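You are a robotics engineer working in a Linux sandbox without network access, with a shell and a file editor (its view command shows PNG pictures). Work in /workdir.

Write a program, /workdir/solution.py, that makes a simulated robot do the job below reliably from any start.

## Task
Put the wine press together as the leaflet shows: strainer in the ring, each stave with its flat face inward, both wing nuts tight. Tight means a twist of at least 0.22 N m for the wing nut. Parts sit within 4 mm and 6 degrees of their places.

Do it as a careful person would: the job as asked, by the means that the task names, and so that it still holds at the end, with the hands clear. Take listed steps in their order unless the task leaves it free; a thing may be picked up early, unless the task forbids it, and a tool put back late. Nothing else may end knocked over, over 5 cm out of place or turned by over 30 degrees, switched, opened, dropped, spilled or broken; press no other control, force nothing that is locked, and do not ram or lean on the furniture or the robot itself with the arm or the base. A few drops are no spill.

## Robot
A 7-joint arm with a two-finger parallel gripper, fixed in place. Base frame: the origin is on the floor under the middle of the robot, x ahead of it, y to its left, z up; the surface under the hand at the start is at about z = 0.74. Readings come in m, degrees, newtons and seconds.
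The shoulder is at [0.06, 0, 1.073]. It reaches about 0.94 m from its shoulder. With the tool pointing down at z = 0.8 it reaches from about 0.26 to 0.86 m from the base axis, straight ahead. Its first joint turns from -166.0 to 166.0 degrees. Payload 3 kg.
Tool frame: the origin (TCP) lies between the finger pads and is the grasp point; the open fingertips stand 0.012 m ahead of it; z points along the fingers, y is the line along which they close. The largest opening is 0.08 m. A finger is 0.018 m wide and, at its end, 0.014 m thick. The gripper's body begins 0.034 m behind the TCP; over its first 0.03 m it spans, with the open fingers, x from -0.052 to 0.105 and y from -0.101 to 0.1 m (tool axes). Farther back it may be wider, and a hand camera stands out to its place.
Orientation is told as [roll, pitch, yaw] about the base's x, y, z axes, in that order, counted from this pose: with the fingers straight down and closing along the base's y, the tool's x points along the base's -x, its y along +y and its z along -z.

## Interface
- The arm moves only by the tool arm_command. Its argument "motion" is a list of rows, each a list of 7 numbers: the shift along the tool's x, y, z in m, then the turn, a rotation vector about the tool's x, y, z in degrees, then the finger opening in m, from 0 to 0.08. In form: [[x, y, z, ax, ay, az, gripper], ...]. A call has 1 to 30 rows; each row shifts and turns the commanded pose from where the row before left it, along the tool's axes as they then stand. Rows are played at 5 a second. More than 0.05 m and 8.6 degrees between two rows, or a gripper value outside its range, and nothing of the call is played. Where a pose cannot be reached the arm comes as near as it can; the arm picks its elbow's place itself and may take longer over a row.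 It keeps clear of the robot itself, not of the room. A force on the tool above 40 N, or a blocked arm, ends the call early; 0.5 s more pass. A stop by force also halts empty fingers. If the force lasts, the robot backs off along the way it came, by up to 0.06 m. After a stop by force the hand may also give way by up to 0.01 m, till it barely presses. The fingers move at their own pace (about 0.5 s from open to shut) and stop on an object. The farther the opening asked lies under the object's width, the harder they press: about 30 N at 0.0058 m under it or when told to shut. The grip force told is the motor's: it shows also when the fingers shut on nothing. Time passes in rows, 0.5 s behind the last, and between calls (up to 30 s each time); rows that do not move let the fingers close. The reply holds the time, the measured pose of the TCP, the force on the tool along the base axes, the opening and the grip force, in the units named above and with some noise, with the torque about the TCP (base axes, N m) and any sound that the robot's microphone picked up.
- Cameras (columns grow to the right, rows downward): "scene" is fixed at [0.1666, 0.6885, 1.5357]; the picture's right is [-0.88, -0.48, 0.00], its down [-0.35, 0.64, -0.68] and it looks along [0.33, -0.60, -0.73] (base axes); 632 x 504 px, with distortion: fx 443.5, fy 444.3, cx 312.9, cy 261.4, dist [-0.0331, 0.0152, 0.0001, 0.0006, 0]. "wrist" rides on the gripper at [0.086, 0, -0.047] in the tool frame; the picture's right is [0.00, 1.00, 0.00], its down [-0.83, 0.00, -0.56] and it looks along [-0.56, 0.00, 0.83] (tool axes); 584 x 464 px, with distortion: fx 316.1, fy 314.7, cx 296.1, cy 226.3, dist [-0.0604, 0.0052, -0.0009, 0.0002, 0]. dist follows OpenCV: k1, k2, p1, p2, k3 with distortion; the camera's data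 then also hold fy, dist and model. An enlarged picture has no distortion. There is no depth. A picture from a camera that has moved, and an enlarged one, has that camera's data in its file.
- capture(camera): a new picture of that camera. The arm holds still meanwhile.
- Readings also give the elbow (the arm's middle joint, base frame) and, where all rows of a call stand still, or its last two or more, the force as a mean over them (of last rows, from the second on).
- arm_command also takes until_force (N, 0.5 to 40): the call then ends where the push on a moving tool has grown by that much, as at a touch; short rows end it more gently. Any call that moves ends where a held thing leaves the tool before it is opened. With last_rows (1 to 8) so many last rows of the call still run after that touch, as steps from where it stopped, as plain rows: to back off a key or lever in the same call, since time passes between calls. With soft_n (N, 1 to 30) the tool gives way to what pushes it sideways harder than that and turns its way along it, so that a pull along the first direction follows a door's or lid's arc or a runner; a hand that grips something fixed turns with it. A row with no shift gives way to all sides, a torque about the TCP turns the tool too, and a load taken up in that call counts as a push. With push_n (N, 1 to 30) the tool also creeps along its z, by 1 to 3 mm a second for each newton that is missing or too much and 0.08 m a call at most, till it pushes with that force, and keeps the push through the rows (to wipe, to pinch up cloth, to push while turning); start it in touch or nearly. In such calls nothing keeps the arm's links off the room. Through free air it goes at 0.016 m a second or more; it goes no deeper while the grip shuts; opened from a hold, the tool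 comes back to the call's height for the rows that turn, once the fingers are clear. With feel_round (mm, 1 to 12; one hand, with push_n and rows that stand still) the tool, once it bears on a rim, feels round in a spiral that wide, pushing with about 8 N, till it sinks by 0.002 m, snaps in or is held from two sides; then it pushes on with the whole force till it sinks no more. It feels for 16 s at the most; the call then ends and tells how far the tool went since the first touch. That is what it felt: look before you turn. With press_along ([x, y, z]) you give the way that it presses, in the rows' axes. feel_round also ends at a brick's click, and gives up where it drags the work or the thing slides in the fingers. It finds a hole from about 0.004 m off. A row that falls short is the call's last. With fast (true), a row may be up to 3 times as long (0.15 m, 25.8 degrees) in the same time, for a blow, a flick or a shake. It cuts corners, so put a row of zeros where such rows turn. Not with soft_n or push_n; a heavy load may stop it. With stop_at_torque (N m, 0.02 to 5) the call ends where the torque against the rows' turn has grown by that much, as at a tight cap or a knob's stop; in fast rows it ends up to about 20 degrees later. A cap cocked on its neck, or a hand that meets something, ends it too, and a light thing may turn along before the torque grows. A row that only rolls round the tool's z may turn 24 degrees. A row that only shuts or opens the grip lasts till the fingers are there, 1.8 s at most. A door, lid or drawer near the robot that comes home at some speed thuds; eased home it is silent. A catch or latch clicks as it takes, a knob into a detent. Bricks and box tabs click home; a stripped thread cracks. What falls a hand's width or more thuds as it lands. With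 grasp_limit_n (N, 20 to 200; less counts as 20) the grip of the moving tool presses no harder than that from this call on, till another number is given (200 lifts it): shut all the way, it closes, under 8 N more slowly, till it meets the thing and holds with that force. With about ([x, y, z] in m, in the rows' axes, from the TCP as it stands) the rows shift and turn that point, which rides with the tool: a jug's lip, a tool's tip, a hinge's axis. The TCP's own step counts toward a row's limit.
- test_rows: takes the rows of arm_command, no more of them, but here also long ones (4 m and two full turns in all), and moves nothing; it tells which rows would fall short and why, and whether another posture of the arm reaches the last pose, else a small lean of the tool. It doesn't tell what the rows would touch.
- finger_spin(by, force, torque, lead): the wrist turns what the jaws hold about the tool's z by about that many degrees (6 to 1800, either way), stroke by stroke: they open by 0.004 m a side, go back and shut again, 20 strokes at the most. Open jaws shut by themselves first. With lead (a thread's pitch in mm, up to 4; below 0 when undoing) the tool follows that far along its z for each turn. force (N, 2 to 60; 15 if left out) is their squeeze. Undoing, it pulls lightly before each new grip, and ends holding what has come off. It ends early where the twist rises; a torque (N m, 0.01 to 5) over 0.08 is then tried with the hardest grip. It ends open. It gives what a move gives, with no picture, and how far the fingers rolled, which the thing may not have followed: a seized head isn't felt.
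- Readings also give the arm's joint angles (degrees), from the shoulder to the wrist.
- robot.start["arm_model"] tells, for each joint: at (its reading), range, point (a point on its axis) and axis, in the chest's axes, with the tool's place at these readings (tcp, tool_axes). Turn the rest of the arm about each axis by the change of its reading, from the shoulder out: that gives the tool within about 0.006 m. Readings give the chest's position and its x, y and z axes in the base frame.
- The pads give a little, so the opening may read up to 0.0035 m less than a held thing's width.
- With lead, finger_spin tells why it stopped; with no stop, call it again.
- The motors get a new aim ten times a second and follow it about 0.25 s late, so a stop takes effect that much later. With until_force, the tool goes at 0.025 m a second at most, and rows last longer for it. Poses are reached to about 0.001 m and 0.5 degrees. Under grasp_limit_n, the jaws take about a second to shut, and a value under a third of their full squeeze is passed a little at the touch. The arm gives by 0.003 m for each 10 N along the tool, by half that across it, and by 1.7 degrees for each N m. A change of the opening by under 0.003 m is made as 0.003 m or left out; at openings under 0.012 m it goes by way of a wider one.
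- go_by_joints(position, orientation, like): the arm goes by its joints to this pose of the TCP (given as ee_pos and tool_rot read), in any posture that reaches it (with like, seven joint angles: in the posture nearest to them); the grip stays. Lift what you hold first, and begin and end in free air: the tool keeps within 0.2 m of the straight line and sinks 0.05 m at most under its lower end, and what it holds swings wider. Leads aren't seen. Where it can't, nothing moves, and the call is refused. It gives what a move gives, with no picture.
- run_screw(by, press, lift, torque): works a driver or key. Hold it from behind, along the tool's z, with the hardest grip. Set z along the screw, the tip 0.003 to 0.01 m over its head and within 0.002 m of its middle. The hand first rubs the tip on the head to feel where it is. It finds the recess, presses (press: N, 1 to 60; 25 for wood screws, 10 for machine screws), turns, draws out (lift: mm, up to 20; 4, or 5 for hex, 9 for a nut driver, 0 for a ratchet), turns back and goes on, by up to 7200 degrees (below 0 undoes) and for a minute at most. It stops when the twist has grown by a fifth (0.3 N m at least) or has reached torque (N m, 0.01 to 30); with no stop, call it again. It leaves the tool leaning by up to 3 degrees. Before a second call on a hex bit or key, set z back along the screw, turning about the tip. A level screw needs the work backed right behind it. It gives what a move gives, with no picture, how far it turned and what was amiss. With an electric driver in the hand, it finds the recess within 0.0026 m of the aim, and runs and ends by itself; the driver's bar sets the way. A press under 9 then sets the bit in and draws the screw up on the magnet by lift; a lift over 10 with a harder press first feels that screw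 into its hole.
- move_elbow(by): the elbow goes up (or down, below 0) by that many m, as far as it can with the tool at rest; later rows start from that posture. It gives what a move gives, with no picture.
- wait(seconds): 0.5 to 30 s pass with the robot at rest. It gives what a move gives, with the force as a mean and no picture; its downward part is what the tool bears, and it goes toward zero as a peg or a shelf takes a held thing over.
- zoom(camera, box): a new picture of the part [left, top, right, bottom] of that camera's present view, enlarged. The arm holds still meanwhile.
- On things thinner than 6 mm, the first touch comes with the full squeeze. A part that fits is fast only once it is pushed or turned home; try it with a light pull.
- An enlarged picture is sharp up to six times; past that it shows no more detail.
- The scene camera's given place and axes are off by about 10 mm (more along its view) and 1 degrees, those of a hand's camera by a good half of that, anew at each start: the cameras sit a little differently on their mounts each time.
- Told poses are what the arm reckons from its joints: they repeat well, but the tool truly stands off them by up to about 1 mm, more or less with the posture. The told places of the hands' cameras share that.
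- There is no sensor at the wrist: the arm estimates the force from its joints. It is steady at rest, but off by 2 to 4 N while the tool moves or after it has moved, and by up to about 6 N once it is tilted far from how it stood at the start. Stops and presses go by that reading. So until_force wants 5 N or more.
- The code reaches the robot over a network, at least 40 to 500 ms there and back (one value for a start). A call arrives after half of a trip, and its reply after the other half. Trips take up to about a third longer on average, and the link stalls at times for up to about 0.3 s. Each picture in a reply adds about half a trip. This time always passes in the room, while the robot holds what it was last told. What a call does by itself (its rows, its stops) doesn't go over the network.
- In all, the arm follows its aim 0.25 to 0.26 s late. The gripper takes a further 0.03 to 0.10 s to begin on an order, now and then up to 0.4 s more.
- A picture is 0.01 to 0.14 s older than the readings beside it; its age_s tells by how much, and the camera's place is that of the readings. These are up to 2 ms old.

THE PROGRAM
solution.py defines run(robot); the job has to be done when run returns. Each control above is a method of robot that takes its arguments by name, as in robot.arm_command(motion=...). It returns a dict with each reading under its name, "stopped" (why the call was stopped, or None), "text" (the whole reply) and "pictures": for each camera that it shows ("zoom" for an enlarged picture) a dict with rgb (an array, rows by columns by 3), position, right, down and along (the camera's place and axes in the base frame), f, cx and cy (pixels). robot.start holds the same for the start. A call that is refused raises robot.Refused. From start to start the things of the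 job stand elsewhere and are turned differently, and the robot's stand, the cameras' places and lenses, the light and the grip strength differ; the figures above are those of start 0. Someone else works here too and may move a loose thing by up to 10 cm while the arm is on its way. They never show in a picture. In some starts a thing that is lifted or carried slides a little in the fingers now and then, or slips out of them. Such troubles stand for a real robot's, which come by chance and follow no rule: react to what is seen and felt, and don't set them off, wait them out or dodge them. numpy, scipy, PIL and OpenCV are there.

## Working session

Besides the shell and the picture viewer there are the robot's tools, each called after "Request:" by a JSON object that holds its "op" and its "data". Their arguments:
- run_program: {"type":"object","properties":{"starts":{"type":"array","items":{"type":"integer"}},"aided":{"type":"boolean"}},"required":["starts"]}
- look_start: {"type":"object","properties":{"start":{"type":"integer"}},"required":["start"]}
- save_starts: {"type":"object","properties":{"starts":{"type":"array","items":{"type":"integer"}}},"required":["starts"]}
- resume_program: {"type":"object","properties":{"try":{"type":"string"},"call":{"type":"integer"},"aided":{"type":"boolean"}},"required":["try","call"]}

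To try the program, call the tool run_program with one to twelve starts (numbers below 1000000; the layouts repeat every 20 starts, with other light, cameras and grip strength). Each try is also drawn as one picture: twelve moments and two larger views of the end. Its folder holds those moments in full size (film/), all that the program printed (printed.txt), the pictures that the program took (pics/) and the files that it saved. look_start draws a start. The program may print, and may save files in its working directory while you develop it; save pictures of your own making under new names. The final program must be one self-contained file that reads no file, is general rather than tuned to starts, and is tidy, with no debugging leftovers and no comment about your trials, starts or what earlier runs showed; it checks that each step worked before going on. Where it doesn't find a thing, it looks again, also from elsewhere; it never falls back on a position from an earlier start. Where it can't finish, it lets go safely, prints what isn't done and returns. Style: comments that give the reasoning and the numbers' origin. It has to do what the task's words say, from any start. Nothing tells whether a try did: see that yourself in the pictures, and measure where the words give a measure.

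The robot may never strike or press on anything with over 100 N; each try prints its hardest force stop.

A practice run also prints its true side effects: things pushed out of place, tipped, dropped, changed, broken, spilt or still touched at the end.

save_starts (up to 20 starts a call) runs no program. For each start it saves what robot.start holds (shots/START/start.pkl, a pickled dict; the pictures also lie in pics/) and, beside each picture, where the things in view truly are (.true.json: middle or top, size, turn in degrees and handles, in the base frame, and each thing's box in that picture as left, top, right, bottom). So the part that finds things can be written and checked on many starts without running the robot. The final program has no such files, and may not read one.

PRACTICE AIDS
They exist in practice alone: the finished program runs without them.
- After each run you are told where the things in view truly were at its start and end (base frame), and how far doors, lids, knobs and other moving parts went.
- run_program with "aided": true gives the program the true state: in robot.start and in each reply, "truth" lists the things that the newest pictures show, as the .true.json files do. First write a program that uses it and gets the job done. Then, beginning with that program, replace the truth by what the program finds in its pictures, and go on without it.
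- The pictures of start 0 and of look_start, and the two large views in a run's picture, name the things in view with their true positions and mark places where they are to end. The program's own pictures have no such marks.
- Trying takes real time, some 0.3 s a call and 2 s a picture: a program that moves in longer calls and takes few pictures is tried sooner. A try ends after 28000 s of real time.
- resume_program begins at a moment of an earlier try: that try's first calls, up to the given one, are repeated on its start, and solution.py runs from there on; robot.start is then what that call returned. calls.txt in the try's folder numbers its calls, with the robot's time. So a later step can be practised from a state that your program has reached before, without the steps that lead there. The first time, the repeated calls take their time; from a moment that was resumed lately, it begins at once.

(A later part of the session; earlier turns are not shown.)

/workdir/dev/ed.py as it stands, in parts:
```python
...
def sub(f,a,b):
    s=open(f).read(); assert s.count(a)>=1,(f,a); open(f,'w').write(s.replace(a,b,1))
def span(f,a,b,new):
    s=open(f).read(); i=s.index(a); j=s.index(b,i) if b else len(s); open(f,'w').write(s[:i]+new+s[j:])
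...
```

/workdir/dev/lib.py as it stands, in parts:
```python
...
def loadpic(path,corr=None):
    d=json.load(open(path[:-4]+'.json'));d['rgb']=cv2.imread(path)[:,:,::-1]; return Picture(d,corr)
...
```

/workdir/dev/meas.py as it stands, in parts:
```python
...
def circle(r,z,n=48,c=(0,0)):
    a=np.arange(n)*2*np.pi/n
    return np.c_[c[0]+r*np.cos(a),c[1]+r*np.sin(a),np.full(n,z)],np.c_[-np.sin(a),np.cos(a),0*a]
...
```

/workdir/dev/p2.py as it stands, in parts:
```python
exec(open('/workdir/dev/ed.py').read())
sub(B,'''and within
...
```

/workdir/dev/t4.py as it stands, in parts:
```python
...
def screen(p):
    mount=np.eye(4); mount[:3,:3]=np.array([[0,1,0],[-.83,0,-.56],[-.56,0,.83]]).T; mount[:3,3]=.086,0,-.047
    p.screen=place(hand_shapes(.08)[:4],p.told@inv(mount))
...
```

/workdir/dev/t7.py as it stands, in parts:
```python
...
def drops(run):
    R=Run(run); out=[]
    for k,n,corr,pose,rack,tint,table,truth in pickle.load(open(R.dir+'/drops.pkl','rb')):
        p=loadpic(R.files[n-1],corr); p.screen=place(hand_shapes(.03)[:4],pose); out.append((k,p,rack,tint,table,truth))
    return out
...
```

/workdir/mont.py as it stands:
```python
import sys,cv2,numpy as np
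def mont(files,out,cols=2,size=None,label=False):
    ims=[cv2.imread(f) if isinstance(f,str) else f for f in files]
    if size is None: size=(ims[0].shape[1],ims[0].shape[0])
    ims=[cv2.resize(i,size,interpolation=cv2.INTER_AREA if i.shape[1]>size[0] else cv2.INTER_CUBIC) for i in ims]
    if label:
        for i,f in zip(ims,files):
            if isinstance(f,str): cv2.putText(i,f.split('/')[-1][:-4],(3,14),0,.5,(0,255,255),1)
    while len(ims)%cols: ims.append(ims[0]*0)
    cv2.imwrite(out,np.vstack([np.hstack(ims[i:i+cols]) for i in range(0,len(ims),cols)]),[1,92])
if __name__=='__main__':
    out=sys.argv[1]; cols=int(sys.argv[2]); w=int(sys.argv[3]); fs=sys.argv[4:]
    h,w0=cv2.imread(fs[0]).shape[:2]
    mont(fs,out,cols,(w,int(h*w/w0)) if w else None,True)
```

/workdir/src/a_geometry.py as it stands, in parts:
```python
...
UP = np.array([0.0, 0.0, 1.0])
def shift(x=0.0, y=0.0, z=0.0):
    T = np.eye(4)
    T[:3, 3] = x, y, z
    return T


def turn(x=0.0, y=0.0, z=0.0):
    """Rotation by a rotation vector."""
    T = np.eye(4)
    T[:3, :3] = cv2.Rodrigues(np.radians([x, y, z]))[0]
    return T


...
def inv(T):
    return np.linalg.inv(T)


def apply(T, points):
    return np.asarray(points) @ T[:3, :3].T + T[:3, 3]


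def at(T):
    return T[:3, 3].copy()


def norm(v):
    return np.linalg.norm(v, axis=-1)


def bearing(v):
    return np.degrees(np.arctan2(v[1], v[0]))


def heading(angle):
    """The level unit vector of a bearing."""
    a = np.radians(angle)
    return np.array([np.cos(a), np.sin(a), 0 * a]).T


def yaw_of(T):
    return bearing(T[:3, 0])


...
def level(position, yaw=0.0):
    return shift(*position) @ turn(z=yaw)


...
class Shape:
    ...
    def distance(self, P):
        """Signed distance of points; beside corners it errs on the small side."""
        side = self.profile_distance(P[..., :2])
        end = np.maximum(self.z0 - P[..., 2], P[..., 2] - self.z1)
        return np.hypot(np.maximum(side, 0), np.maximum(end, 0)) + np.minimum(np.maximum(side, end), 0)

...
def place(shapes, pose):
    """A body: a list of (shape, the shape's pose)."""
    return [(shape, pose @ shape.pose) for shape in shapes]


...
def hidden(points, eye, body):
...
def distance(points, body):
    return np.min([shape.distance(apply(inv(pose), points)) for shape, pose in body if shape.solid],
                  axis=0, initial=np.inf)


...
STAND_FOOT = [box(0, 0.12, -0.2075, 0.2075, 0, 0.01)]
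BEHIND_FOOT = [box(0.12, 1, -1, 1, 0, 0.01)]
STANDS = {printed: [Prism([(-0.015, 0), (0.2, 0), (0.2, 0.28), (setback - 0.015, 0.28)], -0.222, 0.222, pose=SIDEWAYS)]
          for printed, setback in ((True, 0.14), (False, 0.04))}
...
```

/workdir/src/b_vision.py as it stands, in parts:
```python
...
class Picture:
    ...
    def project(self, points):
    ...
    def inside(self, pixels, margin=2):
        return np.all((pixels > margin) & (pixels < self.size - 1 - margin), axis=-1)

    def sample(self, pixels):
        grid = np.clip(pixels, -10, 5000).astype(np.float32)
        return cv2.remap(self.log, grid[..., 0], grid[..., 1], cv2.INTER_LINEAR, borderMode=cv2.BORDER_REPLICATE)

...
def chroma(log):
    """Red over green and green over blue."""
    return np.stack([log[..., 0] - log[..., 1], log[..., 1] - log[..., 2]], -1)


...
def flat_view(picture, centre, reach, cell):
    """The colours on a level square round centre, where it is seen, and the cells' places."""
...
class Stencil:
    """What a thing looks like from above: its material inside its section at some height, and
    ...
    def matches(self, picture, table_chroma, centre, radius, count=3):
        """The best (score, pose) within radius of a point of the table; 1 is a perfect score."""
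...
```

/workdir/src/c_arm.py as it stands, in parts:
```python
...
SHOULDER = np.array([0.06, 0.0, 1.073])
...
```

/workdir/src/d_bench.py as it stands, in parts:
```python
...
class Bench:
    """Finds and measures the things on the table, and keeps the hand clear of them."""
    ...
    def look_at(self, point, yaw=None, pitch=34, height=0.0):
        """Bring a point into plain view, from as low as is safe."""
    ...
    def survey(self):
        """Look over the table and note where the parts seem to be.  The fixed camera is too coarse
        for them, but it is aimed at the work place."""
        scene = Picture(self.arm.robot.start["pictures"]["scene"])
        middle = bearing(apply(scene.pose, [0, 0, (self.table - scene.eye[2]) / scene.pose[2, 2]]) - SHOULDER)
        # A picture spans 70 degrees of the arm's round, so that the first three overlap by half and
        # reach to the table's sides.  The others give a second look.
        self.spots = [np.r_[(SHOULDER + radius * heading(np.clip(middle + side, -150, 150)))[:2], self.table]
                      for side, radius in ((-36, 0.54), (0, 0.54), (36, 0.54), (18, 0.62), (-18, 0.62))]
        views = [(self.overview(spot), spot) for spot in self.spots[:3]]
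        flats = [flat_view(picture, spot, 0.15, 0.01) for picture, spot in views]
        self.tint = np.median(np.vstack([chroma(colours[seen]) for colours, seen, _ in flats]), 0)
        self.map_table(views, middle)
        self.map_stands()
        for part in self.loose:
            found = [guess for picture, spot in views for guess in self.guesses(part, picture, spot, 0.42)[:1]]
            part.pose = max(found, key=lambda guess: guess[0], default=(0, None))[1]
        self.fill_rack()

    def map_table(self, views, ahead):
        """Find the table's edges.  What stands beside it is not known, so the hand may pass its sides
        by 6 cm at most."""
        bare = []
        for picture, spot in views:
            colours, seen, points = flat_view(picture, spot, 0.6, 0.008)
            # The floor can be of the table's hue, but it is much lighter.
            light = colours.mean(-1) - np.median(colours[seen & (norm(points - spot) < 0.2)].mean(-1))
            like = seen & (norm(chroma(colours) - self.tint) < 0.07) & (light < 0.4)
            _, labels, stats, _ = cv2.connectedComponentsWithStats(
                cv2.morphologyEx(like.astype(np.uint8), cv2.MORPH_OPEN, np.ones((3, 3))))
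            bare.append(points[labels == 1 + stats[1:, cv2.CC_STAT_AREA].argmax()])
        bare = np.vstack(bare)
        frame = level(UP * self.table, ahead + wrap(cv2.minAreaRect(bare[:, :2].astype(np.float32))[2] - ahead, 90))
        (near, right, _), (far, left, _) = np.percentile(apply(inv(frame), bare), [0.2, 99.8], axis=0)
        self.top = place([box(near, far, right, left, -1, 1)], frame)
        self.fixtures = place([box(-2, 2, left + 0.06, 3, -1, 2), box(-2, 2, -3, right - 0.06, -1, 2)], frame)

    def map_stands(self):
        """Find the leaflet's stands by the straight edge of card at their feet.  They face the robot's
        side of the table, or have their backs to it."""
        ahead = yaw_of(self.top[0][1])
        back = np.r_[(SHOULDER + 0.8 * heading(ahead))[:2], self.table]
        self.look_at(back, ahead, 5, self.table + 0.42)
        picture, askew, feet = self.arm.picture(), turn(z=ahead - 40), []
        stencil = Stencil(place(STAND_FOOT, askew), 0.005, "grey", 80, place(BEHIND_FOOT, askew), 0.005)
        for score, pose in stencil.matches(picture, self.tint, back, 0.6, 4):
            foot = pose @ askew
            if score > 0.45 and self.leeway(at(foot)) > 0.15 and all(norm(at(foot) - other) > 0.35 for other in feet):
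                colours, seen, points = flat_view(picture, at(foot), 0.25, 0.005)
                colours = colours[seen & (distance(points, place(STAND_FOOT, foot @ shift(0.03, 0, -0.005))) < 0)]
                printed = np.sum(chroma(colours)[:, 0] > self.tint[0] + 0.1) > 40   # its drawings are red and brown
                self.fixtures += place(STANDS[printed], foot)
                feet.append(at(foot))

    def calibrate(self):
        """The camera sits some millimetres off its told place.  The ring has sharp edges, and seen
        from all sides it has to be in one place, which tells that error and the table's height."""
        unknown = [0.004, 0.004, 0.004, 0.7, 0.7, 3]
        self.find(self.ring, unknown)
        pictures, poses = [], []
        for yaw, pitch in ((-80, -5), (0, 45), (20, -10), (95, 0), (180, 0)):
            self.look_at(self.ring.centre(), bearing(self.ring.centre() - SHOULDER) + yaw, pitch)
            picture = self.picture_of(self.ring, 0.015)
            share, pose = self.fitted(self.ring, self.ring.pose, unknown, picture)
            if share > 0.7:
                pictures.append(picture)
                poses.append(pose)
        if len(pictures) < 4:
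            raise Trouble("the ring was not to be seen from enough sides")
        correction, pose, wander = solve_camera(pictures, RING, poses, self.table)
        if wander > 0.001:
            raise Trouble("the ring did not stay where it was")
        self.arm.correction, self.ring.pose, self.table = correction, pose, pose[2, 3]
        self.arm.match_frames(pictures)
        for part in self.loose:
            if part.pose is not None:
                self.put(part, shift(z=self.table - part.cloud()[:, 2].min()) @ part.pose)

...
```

```bash
cd /workdir; cat src/g_job.py; for f in dbg e5 e8 ed lib t9 t7 t4; do echo "#### $f"; cat dev/$f.py; done
```

```text
# -------------------------------------------------------------------------- the job

# The task allows 4 mm and 6 degrees; a margin is kept for the error of measuring.
GAP_ALLOWED, ANGLE_ALLOWED = 0.003, 4.5


class Job(NutFitter):

    def __init__(self, arm):
        super().__init__(arm)
        ring, pan = self.ring, self.pan
        self.seats = {
            ring: Seat(pan, turns(shift(z=PAN_FLOOR), 30), PAN_RIM - PAN_FLOOR, (0.0, 0.005)),
            self.strainer: Seat(ring, turns(STANDING, 30), RING_HEIGHT),
            self.hoop: Seat(ring, turns(shift(z=SLOT_FLOOR + HOOP_STEP), 30), STAVE_LENGTH - HOOP_STEP, (0.009,)),
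            self.crossbar: Seat(pan, turns(shift(z=POST_SHOULDER - BAR_BOTTOM), 180), STUD_TOP - POST_SHOULDER,
                                vantage=(0.05, 0.04, -0.04))}
        self.slots = [Seat(ring, [slot], RING_HEIGHT - SLOT_FLOOR, (0.0, 0.004, 0.008, 0.0115)) for slot in SLOTS]

    def get_bearings(self):
        if not self.spots:
            self.survey()
        self.calibrate()
        self.find(self.pan)
        for stud, x in zip(self.studs, (POST_X, -POST_X)):
            stud.pose, stud.carrier = self.pan.pose @ shift(x, 0, STUD_TOP), self.pan
        self.count_staves()

    def inspect(self, part, seat):
        """Measure a part that was let go in its seat; returns its shift and angle from there."""
        seated = min(map(seat.placed, seat.poses), key=lambda pose: norm(as_step(inv(pose) @ part.pose)[3:]))
        self.arm.go(raised(self.arm.aim, self.arm.aim[2, 3] + 0.02))
        self.arm.rest()
        picture = self.picture_of(part, 0.012)
        share, pose = max((self.fitted(part, pose, [0.001, 0.001, 0.002, 1.5, 1.5, 1.5], picture)
                           for pose in (seated, shift(z=0.006) @ seated)), key=lambda trial: trial[0])
        if share < SURE:
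            part.lost = True
            raise Trouble(f"the {part.name} is not to be seen in its place")
        part.pose = pose
        return seat.miss(part)

    def mount(self, part, grips, seat):
        if self.held is not part:
            self.take(part, grips, seat)
        self.set_in(seat)
        self.let_go()
        for _ in range(5):
            gap, angle = self.inspect(part, seat)
            if norm(gap) < GAP_ALLOWED and angle < ANGLE_ALLOWED:
                part.carrier = seat.carrier
                return
            if not 0.001 < gap[2] < seat.entry:
                break
            # It hangs on its way down, and is pressed where it stands highest.
            points = part.cloud()
            top = apply(part.pose, [0, 0, STAVE_LENGTH]) if part.shapes is STAVE else points[points[:, 2].argmax()]
            self.press(top, gap[2] + 0.004, 10)
        raise Trouble(f"the {part.name} does not sit in its place")

    def mount_stave(self, seat):
        spare = [stave for stave in self.staves if stave.carrier is not self.ring]
        stave = self.held or max(spare, key=lambda stave: (stave.carrier is None, norm(stave.centre() - SHOULDER)))
        self.mount(stave, STAVE_GRIPS, seat)

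    def steps(self):
        def mounting(part, grips):
            return part.name, functools.partial(self.mount, part, grips, self.seats[part])

        return [("finding the parts", self.get_bearings),
                mounting(self.ring, RING_GRIPS), mounting(self.strainer, STRAINER_GRIPS),
                *[(f"stave {i + 1}", functools.partial(self.mount_stave, slot)) for i, slot in enumerate(self.slots)],
                mounting(self.hoop, HOOP_GRIPS), mounting(self.crossbar, CROSSBAR_GRIPS),
                *[(f"wing nut {i + 1}", functools.partial(self.fit_nut, stud)) for i, stud in enumerate(self.studs)]]

    def persist(self, name, action):
        """Do a step, and again from what is then seen if it goes wrong; False if it never works."""
        for _ in range(4):
            try:
                action()
                return True
            except (Trouble, self.arm.robot.Refused) as trouble:
                print(f"{name}: {trouble}")
                self.recover()
        return False
#### dbg


# ---- development only
import pickle, time, traceback
np.set_printoptions(precision=4,suppress=True,linewidth=200)
SHOTS=[]; LOG=open('log.txt','w'); CUR={}
def log(*t):
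    a=CUR.get('arm'); print(f"{a.reply['time']:6.1f}" if a else '',*t,file=LOG,flush=True)
def rgb(pic): return np.clip(np.exp(pic.log)-16,0,255).astype(np.uint8)[:,:,::-1].copy()
def draw(pic,body,others=(),im=None,col=None):
    im=rgb(pic) if im is None else im
    if not body: return im
    e=Edges(pic,body,others)
    if len(e.points)==0: return im
    limit=max(1.0,0.00035/pic.pixel_size(e.points[0]));o,f=e.nearest(2.5*limit)
    for u,ok in zip(e.pixels,f&(abs(o)<limit)): cv2.circle(im,tuple((u*16).astype(int)),18,col or ((0,255,0) if ok else (255,0,255)),-1,cv2.LINE_AA,4)
    return im
def snap(name,pic,body=(),others=()):
    n=f'{len(SHOTS):03d}_{name.replace(" ","")}'; cv2.imwrite(n+'.jpg',draw(pic,body,others),[1,85]);SHOTS.append(name); return n
def state(a):
    l=a.reply; return f"p {at(a.pose)} pol {polar(a.pose)[3:].round(0)} F {l['contact_force']} T {l['ft_torque']} w {l['gripper_width']} {(l['stopped'] or '')[:50]}"
def say(a,*t): log(*t,'|',state(a))
def P(T): return f'[{at(T).round(4)} yaw {yaw_of(T):.1f} lean {lean_of(T):.1f}]'
def D(A,B):
    d=as_step(inv(A)@B); return f'{((at(B)-at(A))*1e3).round(1)}{d[3:].round(1)}'
def wrapm(cls,name,after):
    f=getattr(cls,name)
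    def g(self,*a,**k):
        t=time.time()
        try: r=f(self,*a,**k)
        except Trouble as e: log('!!',name,e); raise
        after(self,r,time.time()-t,*a,**k); return r
    setattr(cls,name,g)
_init=Arm.__init__
def _i(self,robot): _init(self,robot); CUR['arm']=self
Arm.__init__=_i
_pic=Arm.picture
def _p(self,points=None):
    p=_pic(self,points); CUR['n']=CUR.get('n',0)+1; p.n=CUR['n']; return p
Arm.picture=_p
FITS=[]
def _fit(self,r,dt,part,pose,spread,picture,*more,frame=None):
    others=bodies(self.known(*self.family(part)))+(moved(bodies(self.family(part)[1:]),r[1]@inv(part.pose)) if part.pose is not None else [])
    n=snap(part.name,picture,place(part.shapes,r[1]),others) if not CUR.get('quiet') or r[0]<.6 else ''
    FITS.append((picture.n,part.name,r[1],r[0],self.arm.correction,self.arm.pose,self.arm.width,part is self.held,[(o.name,o.pose) for o in self.known(part)]))
    log('  fit',n,'pic',picture.n,'HELD' if part is self.held else '',round(r[0],2),D(pose,r[1]),P(r[1]))
wrapm(Bench,'fitted',_fit)
wrapm(Bench,'choose',lambda s,r,dt,*a,**k: log('  choose',f'{dt:.1f}s cost {r[0]:.0f} open {r[1]:.3f}',[polar(l[-1])[[1,3,4,5]].round(2).tolist() for l in r[2]]))
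wrapm(Arm,'feel',lambda s,r,dt,pose,*a,**k: say(s,'  feel',r,'left',((at(pose)-at(s.pose))*1e3).round(1)))
wrapm(Arm,'grip',lambda s,r,dt,o,*a: say(s,'  grip',o,s.reply['finger_force']))
wrapm(Arm,'untwist',lambda s,r,dt,g: say(s,'  UNTWIST',D(g,s.pose),s.reply['joint angles']))
for _n in ('crank','tighten','see_nut','stand_up','thread_takes','recover','find','take','bring','set_in','let_go','calibrate','survey','count_staves','press','inspect','review'):
    for _c in (Bench,Handler,NutFitter,Job):
        if _n in _c.__dict__: wrapm(_c,_n,lambda s,r,dt,*a,_n=_n,**k: log(_n,getattr(a[0],'name','') if a else '',f'{dt:.0f}s',r if _n in('inspect','review','crank','tighten','see_nut','thread_takes') else ''))
def dump(): pickle.dump(FITS,open('fits.pkl','wb'))
_play=Arm.play
def _pl(self,poses,**k):
    r=_play(self,poses,**k)
    if not r and not (k.get('until_force')==6): say(self,'  STOP',len(poses),k)
    if 'heard' in self.reply['text'] or 'sound' in self.reply['text']: log('  SOUND',[l for l in self.reply['text'].split('\n') if 'heard' in l or 'sound' in l])
    return r
Arm.play=_pl
#### e5
SKIP=()
def run(robot):
    j=Job(Arm(robot)); t=time.time()
    try:
        for name,action in j.steps():
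            if any(name.startswith(k) for k in SKIP): continue
            log('=====',name)
            if not j.persist(name,action):
                print('FAILED',name)
                if j.held or name.startswith('find'): break
    except Exception: print(traceback.format_exc()[-700:])
    dump(); print('real',round(time.time()-t))
#### e8

def run(robot):
    j=Job(Arm(robot))
    try: j.survey()
    except Exception: print(traceback.format_exc()[-500:])
    pickle.dump((j.tint,yaw_of(j.top[0][1]),[(p.name,p.pose) for p in j.loose]),open('survey.pkl','wb'))
#### ed
import os
os.chdir('/workdir')
def sub(f,a,b):
    s=open(f).read(); assert s.count(a)>=1,(f,a); open(f,'w').write(s.replace(a,b,1))
def span(f,a,b,new):
    s=open(f).read(); i=s.index(a); j=s.index(b,i) if b else len(s); open(f,'w').write(s[:i]+new+s[j:])
A,B,C,D,E_,F,G=['src/'+n for n in ('a_geometry.py','b_vision.py','c_arm.py','d_bench.py','e_handler.py','f_nuts.py','g_job.py')]
#### lib
import glob,pickle,json,sys,os
sys.path.insert(0,'/workdir')
from mont import mont
for f in sorted(glob.glob('/workdir/src/[a-y]_*.py')): exec(compile(open(f).read(),f,'exec'))
np.set_printoptions(precision=4,suppress=True,linewidth=200)
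def rgb(pic): return np.clip(np.exp(pic.log)-16,0,255).astype(np.uint8)[:,:,::-1].copy()
def draw(pic,body,others=(),im=None,col=None):
    im=rgb(pic) if im is None else im; e=Edges(pic,body,others)
    if len(e.points)==0: return im
    limit=max(1.0,0.00035/pic.pixel_size(e.points[0]));o,f=e.nearest(2.5*limit)
    for u,ok in zip(e.pixels,f&(abs(o)<limit)): cv2.circle(im,tuple((u*16).astype(int)),18,col or ((0,255,0) if ok else (255,0,255)),-1,cv2.LINE_AA,4)
    return im
def loadpic(path,corr=None):
    d=json.load(open(path[:-4]+'.json'));d['rgb']=cv2.imread(path)[:,:,::-1]; return Picture(d,corr)
SH={'pan':PAN,'ring':RING,'strainer':STRAINER,'rack':RACK,'hoop':HOOP,'crossbar':CROSSBAR,'wing nut':NUT,'stave':STAVE,'stud':STUD}
class Run:
    def __init__(s,name):
        s.dir=glob.glob(f'/workdir/runs/{name}*')[0]; s.fits=pickle.load(open(s.dir+'/fits.pkl','rb'))
        s.files=[f for f in sorted(glob.glob(s.dir+'/pics/*.png'),key=lambda f:int(f.split('/')[-1].split('_')[0])) if '/000_' not in f and 'scene' not in f]
    def get(s,n,name=None):
        f=[f for f in s.fits if f[0]==n and name in(None,f[1])][-1]
        pic=loadpic(s.files[n-1],f[4]); pic.screen=place(hand_shapes(f[6])[:4],f[5]); pic.tool=f[5]
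        return pic,f[2],[i for nm,T in f[8] for i in place(SH[nm],T)]
#### t9
from lib import *
from t4 import overviews,screen
import time,sys
RUNS=sys.argv[1:] or ['019_start2','022_start4','023_start6','023_start11','022_start12','020_start16']
rows=[]
for run in RUNS:
    ps=overviews(run); [screen(p) for p in ps]; b=Bench(None); views=[(p,p.eye*[1,1,0]+[0,0,.74]) for p in ps]
    b.tint=np.median(np.vstack([(lambda c,s,_:chroma(c[s]))(*flat_view(p,s,.15,.01)) for p,s in views]),0)
    mid=bearing(ps[1].eye-SHOULDER); t=time.time(); b.map_table(views,mid); b.map_stands(views); print(run,round(time.time()-t,1),[s is STANDS[True][0] for s,_ in b.fixtures[2:]])
    u,v=np.meshgrid(np.arange(.95,-.95,-.004),np.arange(1.15,.1,-.004)); pts=apply(level([.06,0,.74],mid),np.stack([v,u,0*u],-1))
    im=np.zeros((*u.shape,3),np.uint8); best=np.full(u.shape,9.)
    for p in ps:
        px=p.project(pts); seen=p.inside(px); seen[seen]=~hidden(pts[seen],p.eye,p.screen); L=p.sample(px); d=norm(pts-p.eye); use=seen&(d<best); best[use]=d[use]
        im[use]=np.clip(np.exp(L)-16,0,255)[use][:,::-1]
    for body,h,col in((b.top,0,(0,255,0)),(b.fixtures,.002,(0,0,255)),(b.fixtures,.27,(255,0,255))):
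        m=(distance(pts+UP*h,body)<0).astype(np.uint8); im[(m-cv2.erode(m,np.ones((3,3))))>0]=col
    cv2.putText(im,run[4:],(3,14),0,.5,(0,255,255)); rows.append(im)
rows+=[rows[0]*0]*(-len(rows)%4)
cv2.imwrite('/workdir/v/a.jpg',np.vstack([np.hstack(rows[k:k+4]) for k in range(0,len(rows),4)]))
#### t7
from lib import *
def drops(run):
    R=Run(run); out=[]
    for k,n,corr,pose,rack,tint,table,truth in pickle.load(open(R.dir+'/drops.pkl','rb')):
        p=loadpic(R.files[n-1],corr); p.screen=place(hand_shapes(.03)[:4],pose); out.append((k,p,rack,tint,table,truth))
    return out
if __name__=='__main__':
  rows=[]
  for run in('022_start12','022_start4'):
    Dd=drops(run)[-3:]
    for t in Dd[0][5]:
        if 'oak' in t['name'] and t['tilt']>80:
            print(t)
            c=np.array(t['centre']); best=None
            for roll in(0,90,180,270):
              for yaw in range(0,180,10):
                T=level(c,yaw)@turn(x=roll)@turn(y=90)@shift(-.0015,0,-.0525)
                s=sum(agreement(p,place(STAVE,T)) for _,p,*_ in Dd)
                if best is None or s>best[0]: best=(s,yaw)
            tr=[]
            for roll in(0,90,180,270):
              for yaw in (t['yaw'],t['yaw']+90):
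                T=level(c,yaw)@turn(x=roll)@turn(y=90)@shift(-.0015,0,-.0525)
                M,s=fit([d[1] for d in Dd],place(STAVE,T),level(c,yaw),[.001,.001,.001,2,5,3]); tr.append((s,roll,M@T))
            s,roll,T=max(tr,key=lambda x:x[0]); print(roll,s,np.round([x[0] for x in tr],2))
            row=[]
            for _,p,*_ in Dd:
                u,v=np.meshgrid(np.arange(-.008,.113,.0002),np.arange(-.018,.018,.0002))
                P=np.stack([0*u+.0065,v,u],-1) if roll in(0,180) else np.stack([v,0*u+.0119*np.sign(T[2,1]),u],-1)
                im=np.clip((np.exp(p.sample(p.project(apply(T,P))))-16)*1.4,0,255).astype(np.uint8)[:,:,::-1].copy()
                for z in(0,.015,.09,.105): x=int((z+.008)/.0002); im[:14,x]=im[-14:,x]=(0,255,255)
                row.append(im)
            rows.append(np.hstack(row))
  cv2.imwrite('/workdir/v/a.jpg',np.vstack(rows))
#### t4
from lib import *
def overviews(run):
    d=glob.glob(f'/workdir/runs/{run}*')[0]
    fs=[f for f in sorted(glob.glob(d+'/pics/*_wrist.png'),key=lambda f:int(f.split('/')[-1].split('_')[0])) if '/000_' not in f][:3]
    return [loadpic(f,np.zeros(6)) for f in fs]
def screen(p):
    mount=np.eye(4); mount[:3,:3]=np.array([[0,1,0],[-.83,0,-.56],[-.56,0,.83]]).T; mount[:3,3]=.086,0,-.047
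    p.screen=place(hand_shapes(.08)[:4],p.told@inv(mount))
RUNS=['019_start2','022_start4','023_start6','023_start11','022_start12','020_start16','018_start0','016_start15']
if __name__=='__main__':
  rows=[]
  for run in RUNS:
    ps=overviews(run); [screen(p) for p in ps]
    tint=np.median(np.vstack([(lambda c,s,_:c[s])(*flat_view(p,p.eye*[1,1,0]+[0,0,.74],.15,.01)) for p in ps]),0)
    mid=bearing(ps[1].eye-SHOULDER); row=[]
    u,v=np.meshgrid(np.arange(1.0,-1.0,-.007),np.arange(1.1,-.1,-.007)); pts=apply(level([.06,0,.74],mid),np.stack([v,u,0*u],-1))
    im=np.zeros((*u.shape,3),np.uint8); ch=im.copy(); best=np.full(u.shape,9.)
    for p in ps:
        px=p.project(pts); seen=p.inside(px); seen[seen]=~hidden(pts[seen],p.eye,p.screen); L=p.sample(px); d=norm(pts-p.eye); use=seen&(d<best); best[use]=d[use]
        im[use]=np.clip(np.exp(L)-16,0,255)[use][:,::-1]; c=chroma(L)-tint
        ch[use]=np.clip(np.stack([128-600*c[...,1],np.where(norm(c)<.07,220,60),128+600*c[...,0]],-1),0,255)[use]
    print(run,tint); rows.append(np.hstack([im,ch]))
  cv2.imwrite('/workdir/v/a.jpg',np.vstack([np.hstack(rows[k:k+2]) for k in range(0,len(rows),2)]))
```

```bash
cd /workdir; ls runs/024_start1 runs/024_start1/pics; cat > dev/t9.py <<'EOF'
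from lib import *
from t4 import overviews,screen
import time,sys
RUNS=sys.argv[1:] or sorted(f.split('/')[-1] for f in glob.glob('/workdir/runs/024_*'))
rows=[]
for run in RUNS:
    d='/workdir/runs/'+run
    fs=[f for f in sorted(glob.glob(d+'/pics/*_wrist.png'),key=lambda f:int(f.split('/')[-1].split('_')[0])) if '/000_' not in f][:4]
    ps=[loadpic(f,np.zeros(6)) for f in fs]; [screen(p) for p in ps]
    class A:
        def picture(s): return ps[3]
    b=Bench(A()); b.look_at=lambda *a:None; views=[(p,p.eye*[1,1,0]+[0,0,.74]) for p in ps[:3]]
    b.tint,yaw,parts=pickle.load(open(d+'/survey.pkl','rb'))
    mid=bearing(ps[1].eye-SHOULDER); t=time.time(); b.map_table(views,mid); b.map_stands(); print(run,round(time.time()-t,1),[s is STANDS[True][0] for s,_ in b.fixtures[2:]],[n for n,p in parts if p is None])
    u,v=np.meshgrid(np.arange(.85,-.85,-.0035),np.arange(1.1,.15,-.0035)); pts=apply(level([.06,0,.74],mid),np.stack([v,u,0*u],-1))
    im=np.zeros((*u.shape,3),np.uint8); best=np.full(u.shape,9.)
    for p in ps:
        px=p.project(pts); seen=p.inside(px); seen[seen]=~hidden(pts[seen],p.eye,p.screen); L=p.sample(px); dd=norm(pts-p.eye)+(p is ps[3]); use=seen&(dd<best); best[use]=dd[use]
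        im[use]=np.clip(np.exp(L)-16,0,255)[use][:,::-1]
    for body,h,col in((b.top,0,(0,255,0)),(b.fixtures,.002,(0,0,255)),(b.fixtures,.27,(255,0,255))):
        m=(distance(pts+UP*h,body)<0).astype(np.uint8); im[(m-cv2.erode(m,np.ones((3,3))))>0]=col
    for n,p in parts:
        if p is not None:
            i=np.unravel_index(norm((pts-at(p))[...,:2]).argmin(),u.shape); cv2.putText(im,n[0].upper() if n!='rack' else 'K',(int(i[1])+5,int(i[0])-5),0,.4,(255,255,0)); cv2.circle(im,(int(i[1]),int(i[0])),1,(255,255,0),-1)
    cv2.putText(im,run[4:],(3,14),0,.5,(0,255,255)); rows.append(im)
rows+=[rows[0]*0]*(-len(rows)%3)
cv2.imwrite('/workdir/v/a.jpg',np.vstack([np.hstack(rows[k:k+3]) for k in range(0,len(rows),3)]))
EOF
cd dev; python3 t9.py
```

```text
runs/024_start1:
calls.txt
film
film.png
log.txt
pics
printed.txt
solution.py
survey.pkl

runs/024_start1/pics:
000_scene.json
000_scene.png
000_wrist.json
000_wrist.png
005_wrist.json
005_wrist.png
010_wrist.json
010_wrist.png
015_wrist.json
015_wrist.png
020_wrist.json
020_wrist.png
024_start1 0.3 [False, True] []
024_start13 0.3 [False, False] []
024_start14 0.3 [False, True] []
024_start15 0.3 [False, True, False] []
024_start17 0.3 [False, True] []
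024_start18 0.3 [False, True] []
024_start3 0.3 [False, True] []
024_start5 0.3 [False, True] []
024_start8 0.3 [False, True] []
024_start9 0.4 [False, True] []
```

View /workdir/v/a.jpg

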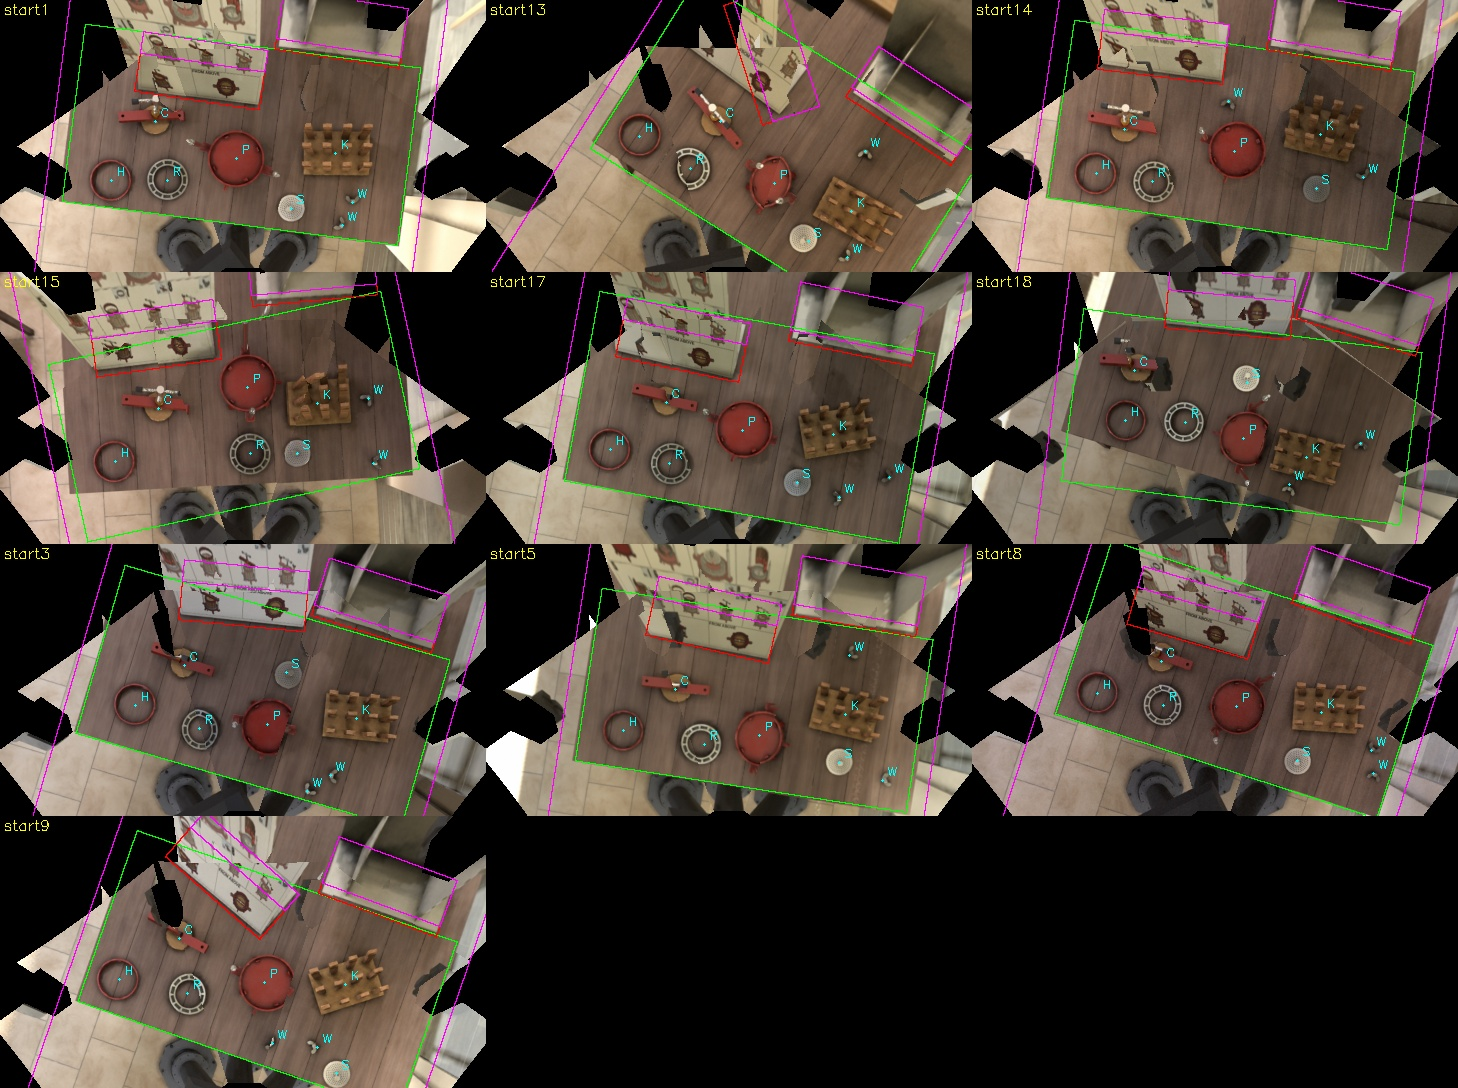

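```bash
cd /workdir; cat > /tmp/e.py <<'EOF'
exec(open('/workdir/dev/ed.py').read())
span(D,"        bare = np.vstack(bare)\n","        self.top = place(","""        bare = np.vstack(bare)

        def straightness(yaw):
            \"\"\"How much of the bare wood lies along the near edge, if the table is turned so.\"\"\"
            depth = bare @ heading(yaw)
            return np.sum(depth < np.percentile(depth, 0.2) + 0.02)

        frame = level(UP * self.table, max(ahead + np.arange(-45, 46), key=straightness))
        (near, right, _), (far, left, _) = np.percentile(apply(inv(frame), bare), [0.2, 99.8], axis=0)
""")
span(D,"    def map_stands(self):","    def calibrate(self):",'''    def map_stands(self, pictures):
        """Find the leaflet's stands by the straight edge of card at their feet.  They face the robot's
        side of the table, or have their backs to it."""
        ahead = yaw_of(self.top[0][1])
        back = np.r_[(SHOULDER + 0.8 * heading(ahead))[:2], self.table]
        self.look_at(back, ahead, 5, self.table + 0.42)
        askew, feet = turn(z=ahead - 35), []
        stencil = Stencil(place(STAND_FOOT, askew), 0.005, "grey", 70, place(BEHIND_FOOT, askew), 0.005)
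        found = [(score, pose @ askew, picture) for picture in [*pictures, self.arm.picture()]
                 for score, pose in stencil.matches(picture, self.tint, back, 0.6, 4) if score > 0.45]
        for _, foot, picture in sorted(found, key=lambda match: -match[0]):
            before = apply(foot, [[-0.03, y, 0] for y in (-0.15, 0, 0.15)])
            if distance(before, self.top).max() < 0.03 and all(norm(at(foot) - other) > 0.35 for other in feet):
                colours, seen, points = flat_view(picture, at(foot), 0.25, 0.005)
                colours = colours[seen & (distance(points, place(STAND_FOOT, foot @ shift(0.03, 0, -0.005))) < 0)]
                printed = np.sum(chroma(colours)[:, 0] > self.tint[0] + 0.1) > 40   # its drawings are red and brown
                self.fixtures += place(STANDS[printed], foot)
                feet.append(at(foot))

''')
sub(D,"self.map_stands()","self.map_stands([picture for picture, _ in views])")
sub('dev/t9.py',"b.map_stands()","b.map_stands(ps[:3])")
EOF
python3 /tmp/e.py; cd dev; python3 t9.py
```

```text
024_start1 0.7 [False, True] []
024_start13 0.7 [False, True] []
024_start14 0.8 [False, True] []
024_start15 0.8 [False, True] []
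024_start17 0.8 [False, True] []
024_start18 0.7 [False, True] []
024_start3 0.8 [False, True] []
024_start5 0.8 [False, True] []
024_start8 0.8 [False, True] []
024_start9 0.8 [False, True] []
```

View /workdir/v/a.jpg

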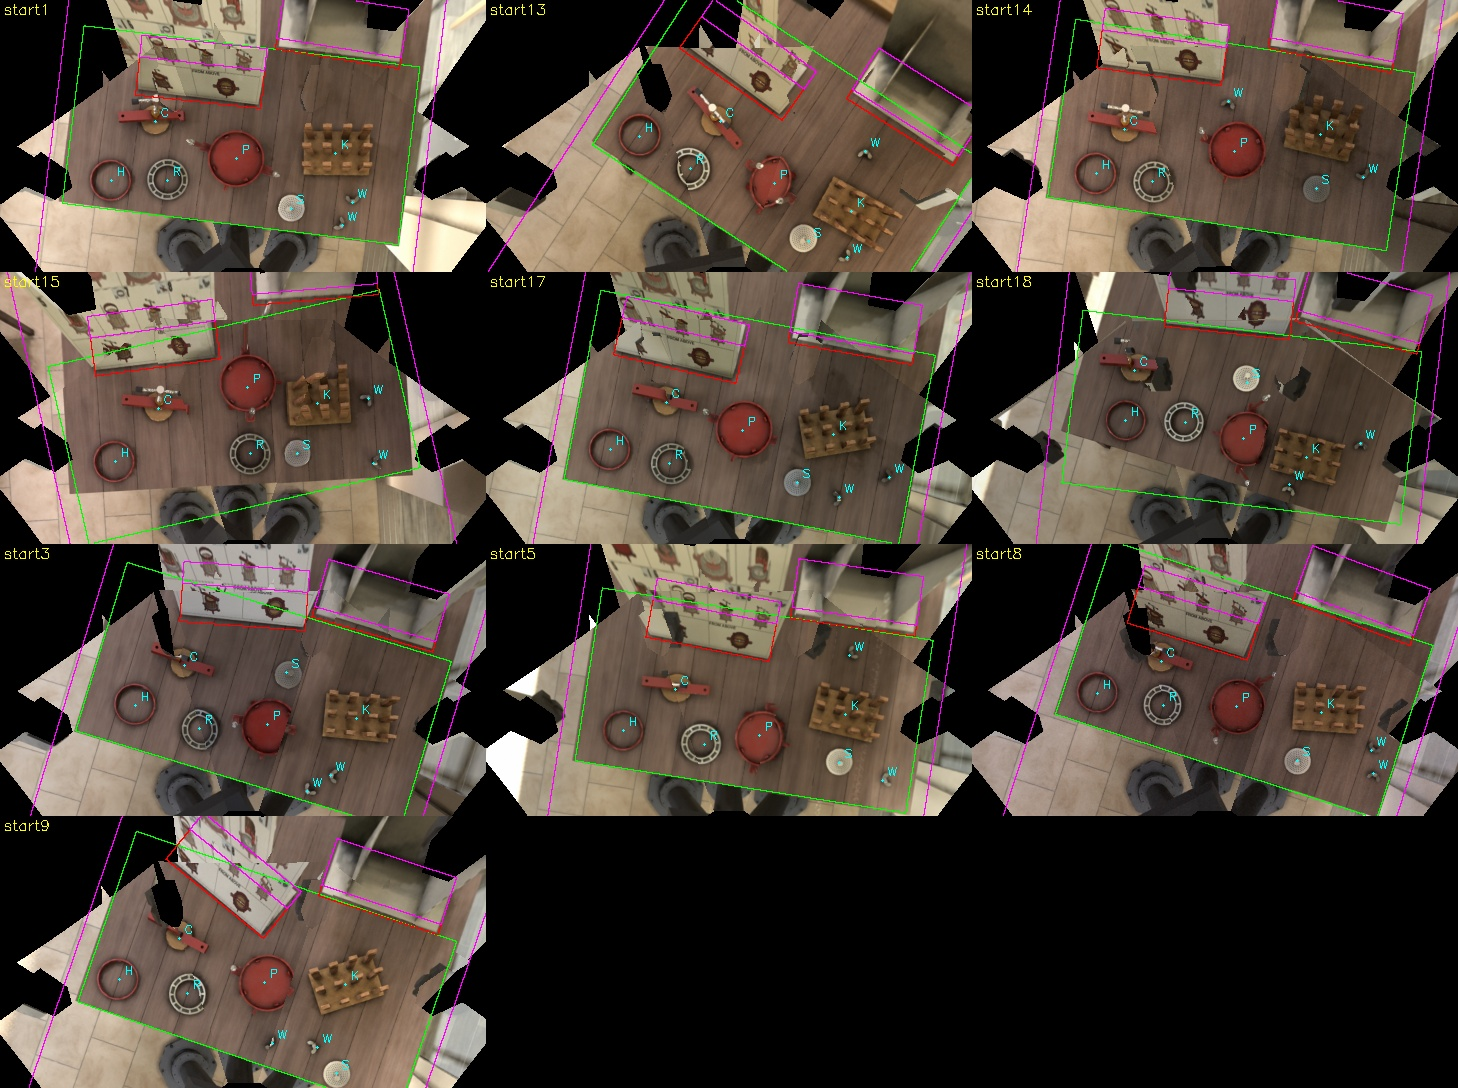

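```bash
cd /workdir; cat > /tmp/e.py <<'EOF'
exec(open('/workdir/dev/ed.py').read())
span(D,"        bare = np.vstack(bare)\n","        self.top = place(","""        bare = np.vstack(bare)

        def edge(way):
            \"\"\"How suddenly, and how far along a bearing, the bare wood begins.\"\"\"
            counts, depths = np.histogram(bare @ heading(way), np.arange(-1.5, 1.5, 0.02))
            rises = counts[2:] - counts[:-2]
            return rises.max(), depths[1 + rises.argmax()]

        yaw = max(ahead + np.arange(-45, 46), key=lambda way: edge(way)[0])
        frame, near = level(UP * self.table, yaw), edge(yaw)[1]
        local = apply(inv(frame), bare)
        (_, right, _), (far, left, _) = np.percentile(local[local[:, 0] > near], [0.2, 99.8], axis=0)
""")
sub('dev/t9.py',"RUNS=sys.argv[1:] or","RUNS=['024_start'+a for a in sys.argv[1:]] or")
sub('dev/t9.py',"rows+=[rows[0]*0]","if len(rows)>6: rows=[cv2.resize(r,None,fx=.7,fy=.7,interpolation=cv2.INTER_AREA) for r in rows]\nrows+=[rows[0]*0]")
EOF
python3 /tmp/e.py; cd dev; python3 t9.py
```

```text
024_start1 0.8 [False, True] []
024_start13 0.7 [False, True] []
024_start14 0.7 [False, True] []
024_start15 0.7 [True] []
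024_start17 0.7 [False, True] []
024_start18 0.7 [False, True] []
024_start3 0.7 [False, True] []
024_start5 0.7 [False, True] []
024_start8 0.7 [False, True] []
024_start9 0.7 [False, True] []
```

View /workdir/v/a.jpg

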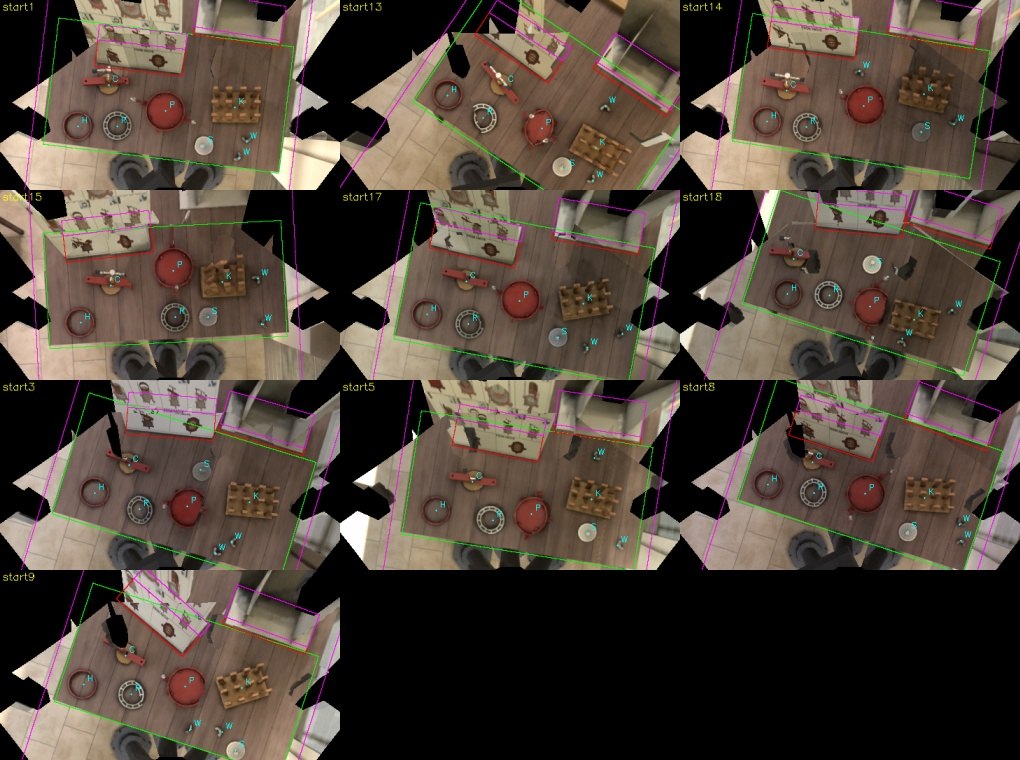

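```bash
cd /workdir; cat dev/e7.py; cd dev; python3 - <<'EOF'
from t7 import *
for run in('022_start12','022_start4'):
    Dd=drops(run); print(run,len(Dd),[d[0] for d in Dd])
    for k,p,rack,tint,table,truth in Dd[-3:]: print(p.eye,p.pose[:3,2],p.focal,at(rack))
    for k,p,rack,tint,table,truth in Dd[2::3]:
        print(k,[(np.round(t['centre'],3).tolist(),t['tilt']) for t in truth if 'oak' in t['name'] and t['tilt']>6])
print([t for t in truth if 'oak' in t['name']][0])
EOF
```

```text
def run(robot):
    import json
    j=Job(Arm(robot)); a=j.arm; rng=np.random.default_rng(int(1000*robot.start['ee_pos'][2])); out=[]
    try:
        j.get_bearings()
        for k in range(4):
            spare=[s for s in j.staves if not s.lost]
            s=spare[rng.integers(len(spare))]
            try:
                j.take(s,STAVE_GRIPS,j.slots[k])
                top=raised(a.aim,a.aim[2,3]+[0.18,0.18,0.1,0.18][k]); way=line(a.aim,top)+[top]
                more=arc(top,raised(level(at(j.pan.pose))@shift(z=top[2,3]-.74)@turn(y=180)@turn(z=90),top[2,3]))
                n=len(way)+[1,2,0,0][k]-(k==2)*2; way=(way+more)[:n+3]
                rows=a.rows(way)
                for r in rows[n-1:]: r[6]=0.03
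                a.note(robot.arm_command(motion=rows)); a.aim=a.pose; a.opening=0.03
                j.held=None; s.lost=True; s.carrier=None
            except Trouble as e: print(e); j.recover(); continue
            c=j.rack.centre()*[1,1,0]+[0,0,j.table]
            j.overview(c); r=robot.capture(camera='wrist'); CUR['n']+=1
            print(k,[(t['centre'],t['yaw'],t['tilt']) for t in r['truth'] if 'oak' in t['name'] and (abs(t['centre'][2]-.798)>.002 or t['tilt']>3)] if 'truth' in r else '')
            for yaw,pitch in ((None,34),(bearing(c-SHOULDER)+100,0),(bearing(c-SHOULDER)-20,0)):
                j.look_at(c,yaw,pitch); p=a.picture(c+np.array([[.16,.16,0],[-.16,.16,0],[.16,-.16,0],[-.16,-.16,0]]))
                snap(f'drop{k}',p); out.append((k,p.n,a.correction,a.pose,j.rack.pose,j.tint,j.table,r.get('truth')))
    except Exception: print(traceback.format_exc()[-700:])
    pickle.dump(out,open('drops.pkl','wb')); dump()
022_start12 12 [0, 0, 0, 1, 1, 1, 2, 2, 2, 3, 3, 3]
[ 0.6541 -0.3256  1.0471] [ 0.0022  0.0082 -1.    ] [305.2 305.2] [ 0.6488 -0.3193  0.7407]
[ 0.5918 -0.4949  1.0026] [ 0.1765  0.5287 -0.8302] [387.9 387.9] [ 0.6488 -0.3193  0.7407]
[ 0.5255 -0.1815  1.0026] [ 0.373  -0.4173 -0.8287] [380.1 380.1] [ 0.6488 -0.3193  0.7407]
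0 [([0.745, -0.429, 0.746], 90)]
1 [([0.568, -0.243, 0.772], 90), ([0.745, -0.429, 0.746], 90)]
2 [([0.566, -0.243, 0.772], 90), ([0.745, -0.429, 0.746], 90), ([0.638, -0.269, 0.772], 90)]
3 [([0.566, -0.243, 0.772], 90), ([0.5, -0.331, 0.746], 90), ([0.745, -0.429, 0.746], 90), ([0.638, -0.269, 0.772], 90)]
022_start4 12 [0, 0, 0, 1, 1, 1, 2, 2, 2, 3, 3, 3]
[0.629  0.1671 1.0565] [ 0.0011 -0.0024 -1.    ] [358.3 358.3] [0.6302 0.1615 0.7404]
[0.7091 0.0002 1.0163] [-0.2436  0.504  -0.8286] [396.6 396.6] [0.6302 0.1615 0.7404]
[0.4513 0.1738 1.0163] [ 0.553  -0.0418 -0.8322] [433.7 433.7] [0.6302 0.1615 0.7404]
0 []
1 [([0.523, 0.106, 0.754], 102)]
2 [([0.565, 0.219, 0.804], 19), ([0.523, 0.105, 0.754], 102)]
3 [([0.565, 0.219, 0.804], 19), ([0.523, 0.105, 0.754], 102), ([0.614, 0.063, 0.766], 90)]
{'name': 'oak stave', 'centre': [0.565, 0.219, 0.804], 'size': [0.013, 0.024, 0.105], 'yaw': -169.0, 'tilt': 19, 'foot_top_z': [0.75, 0.858]}
```

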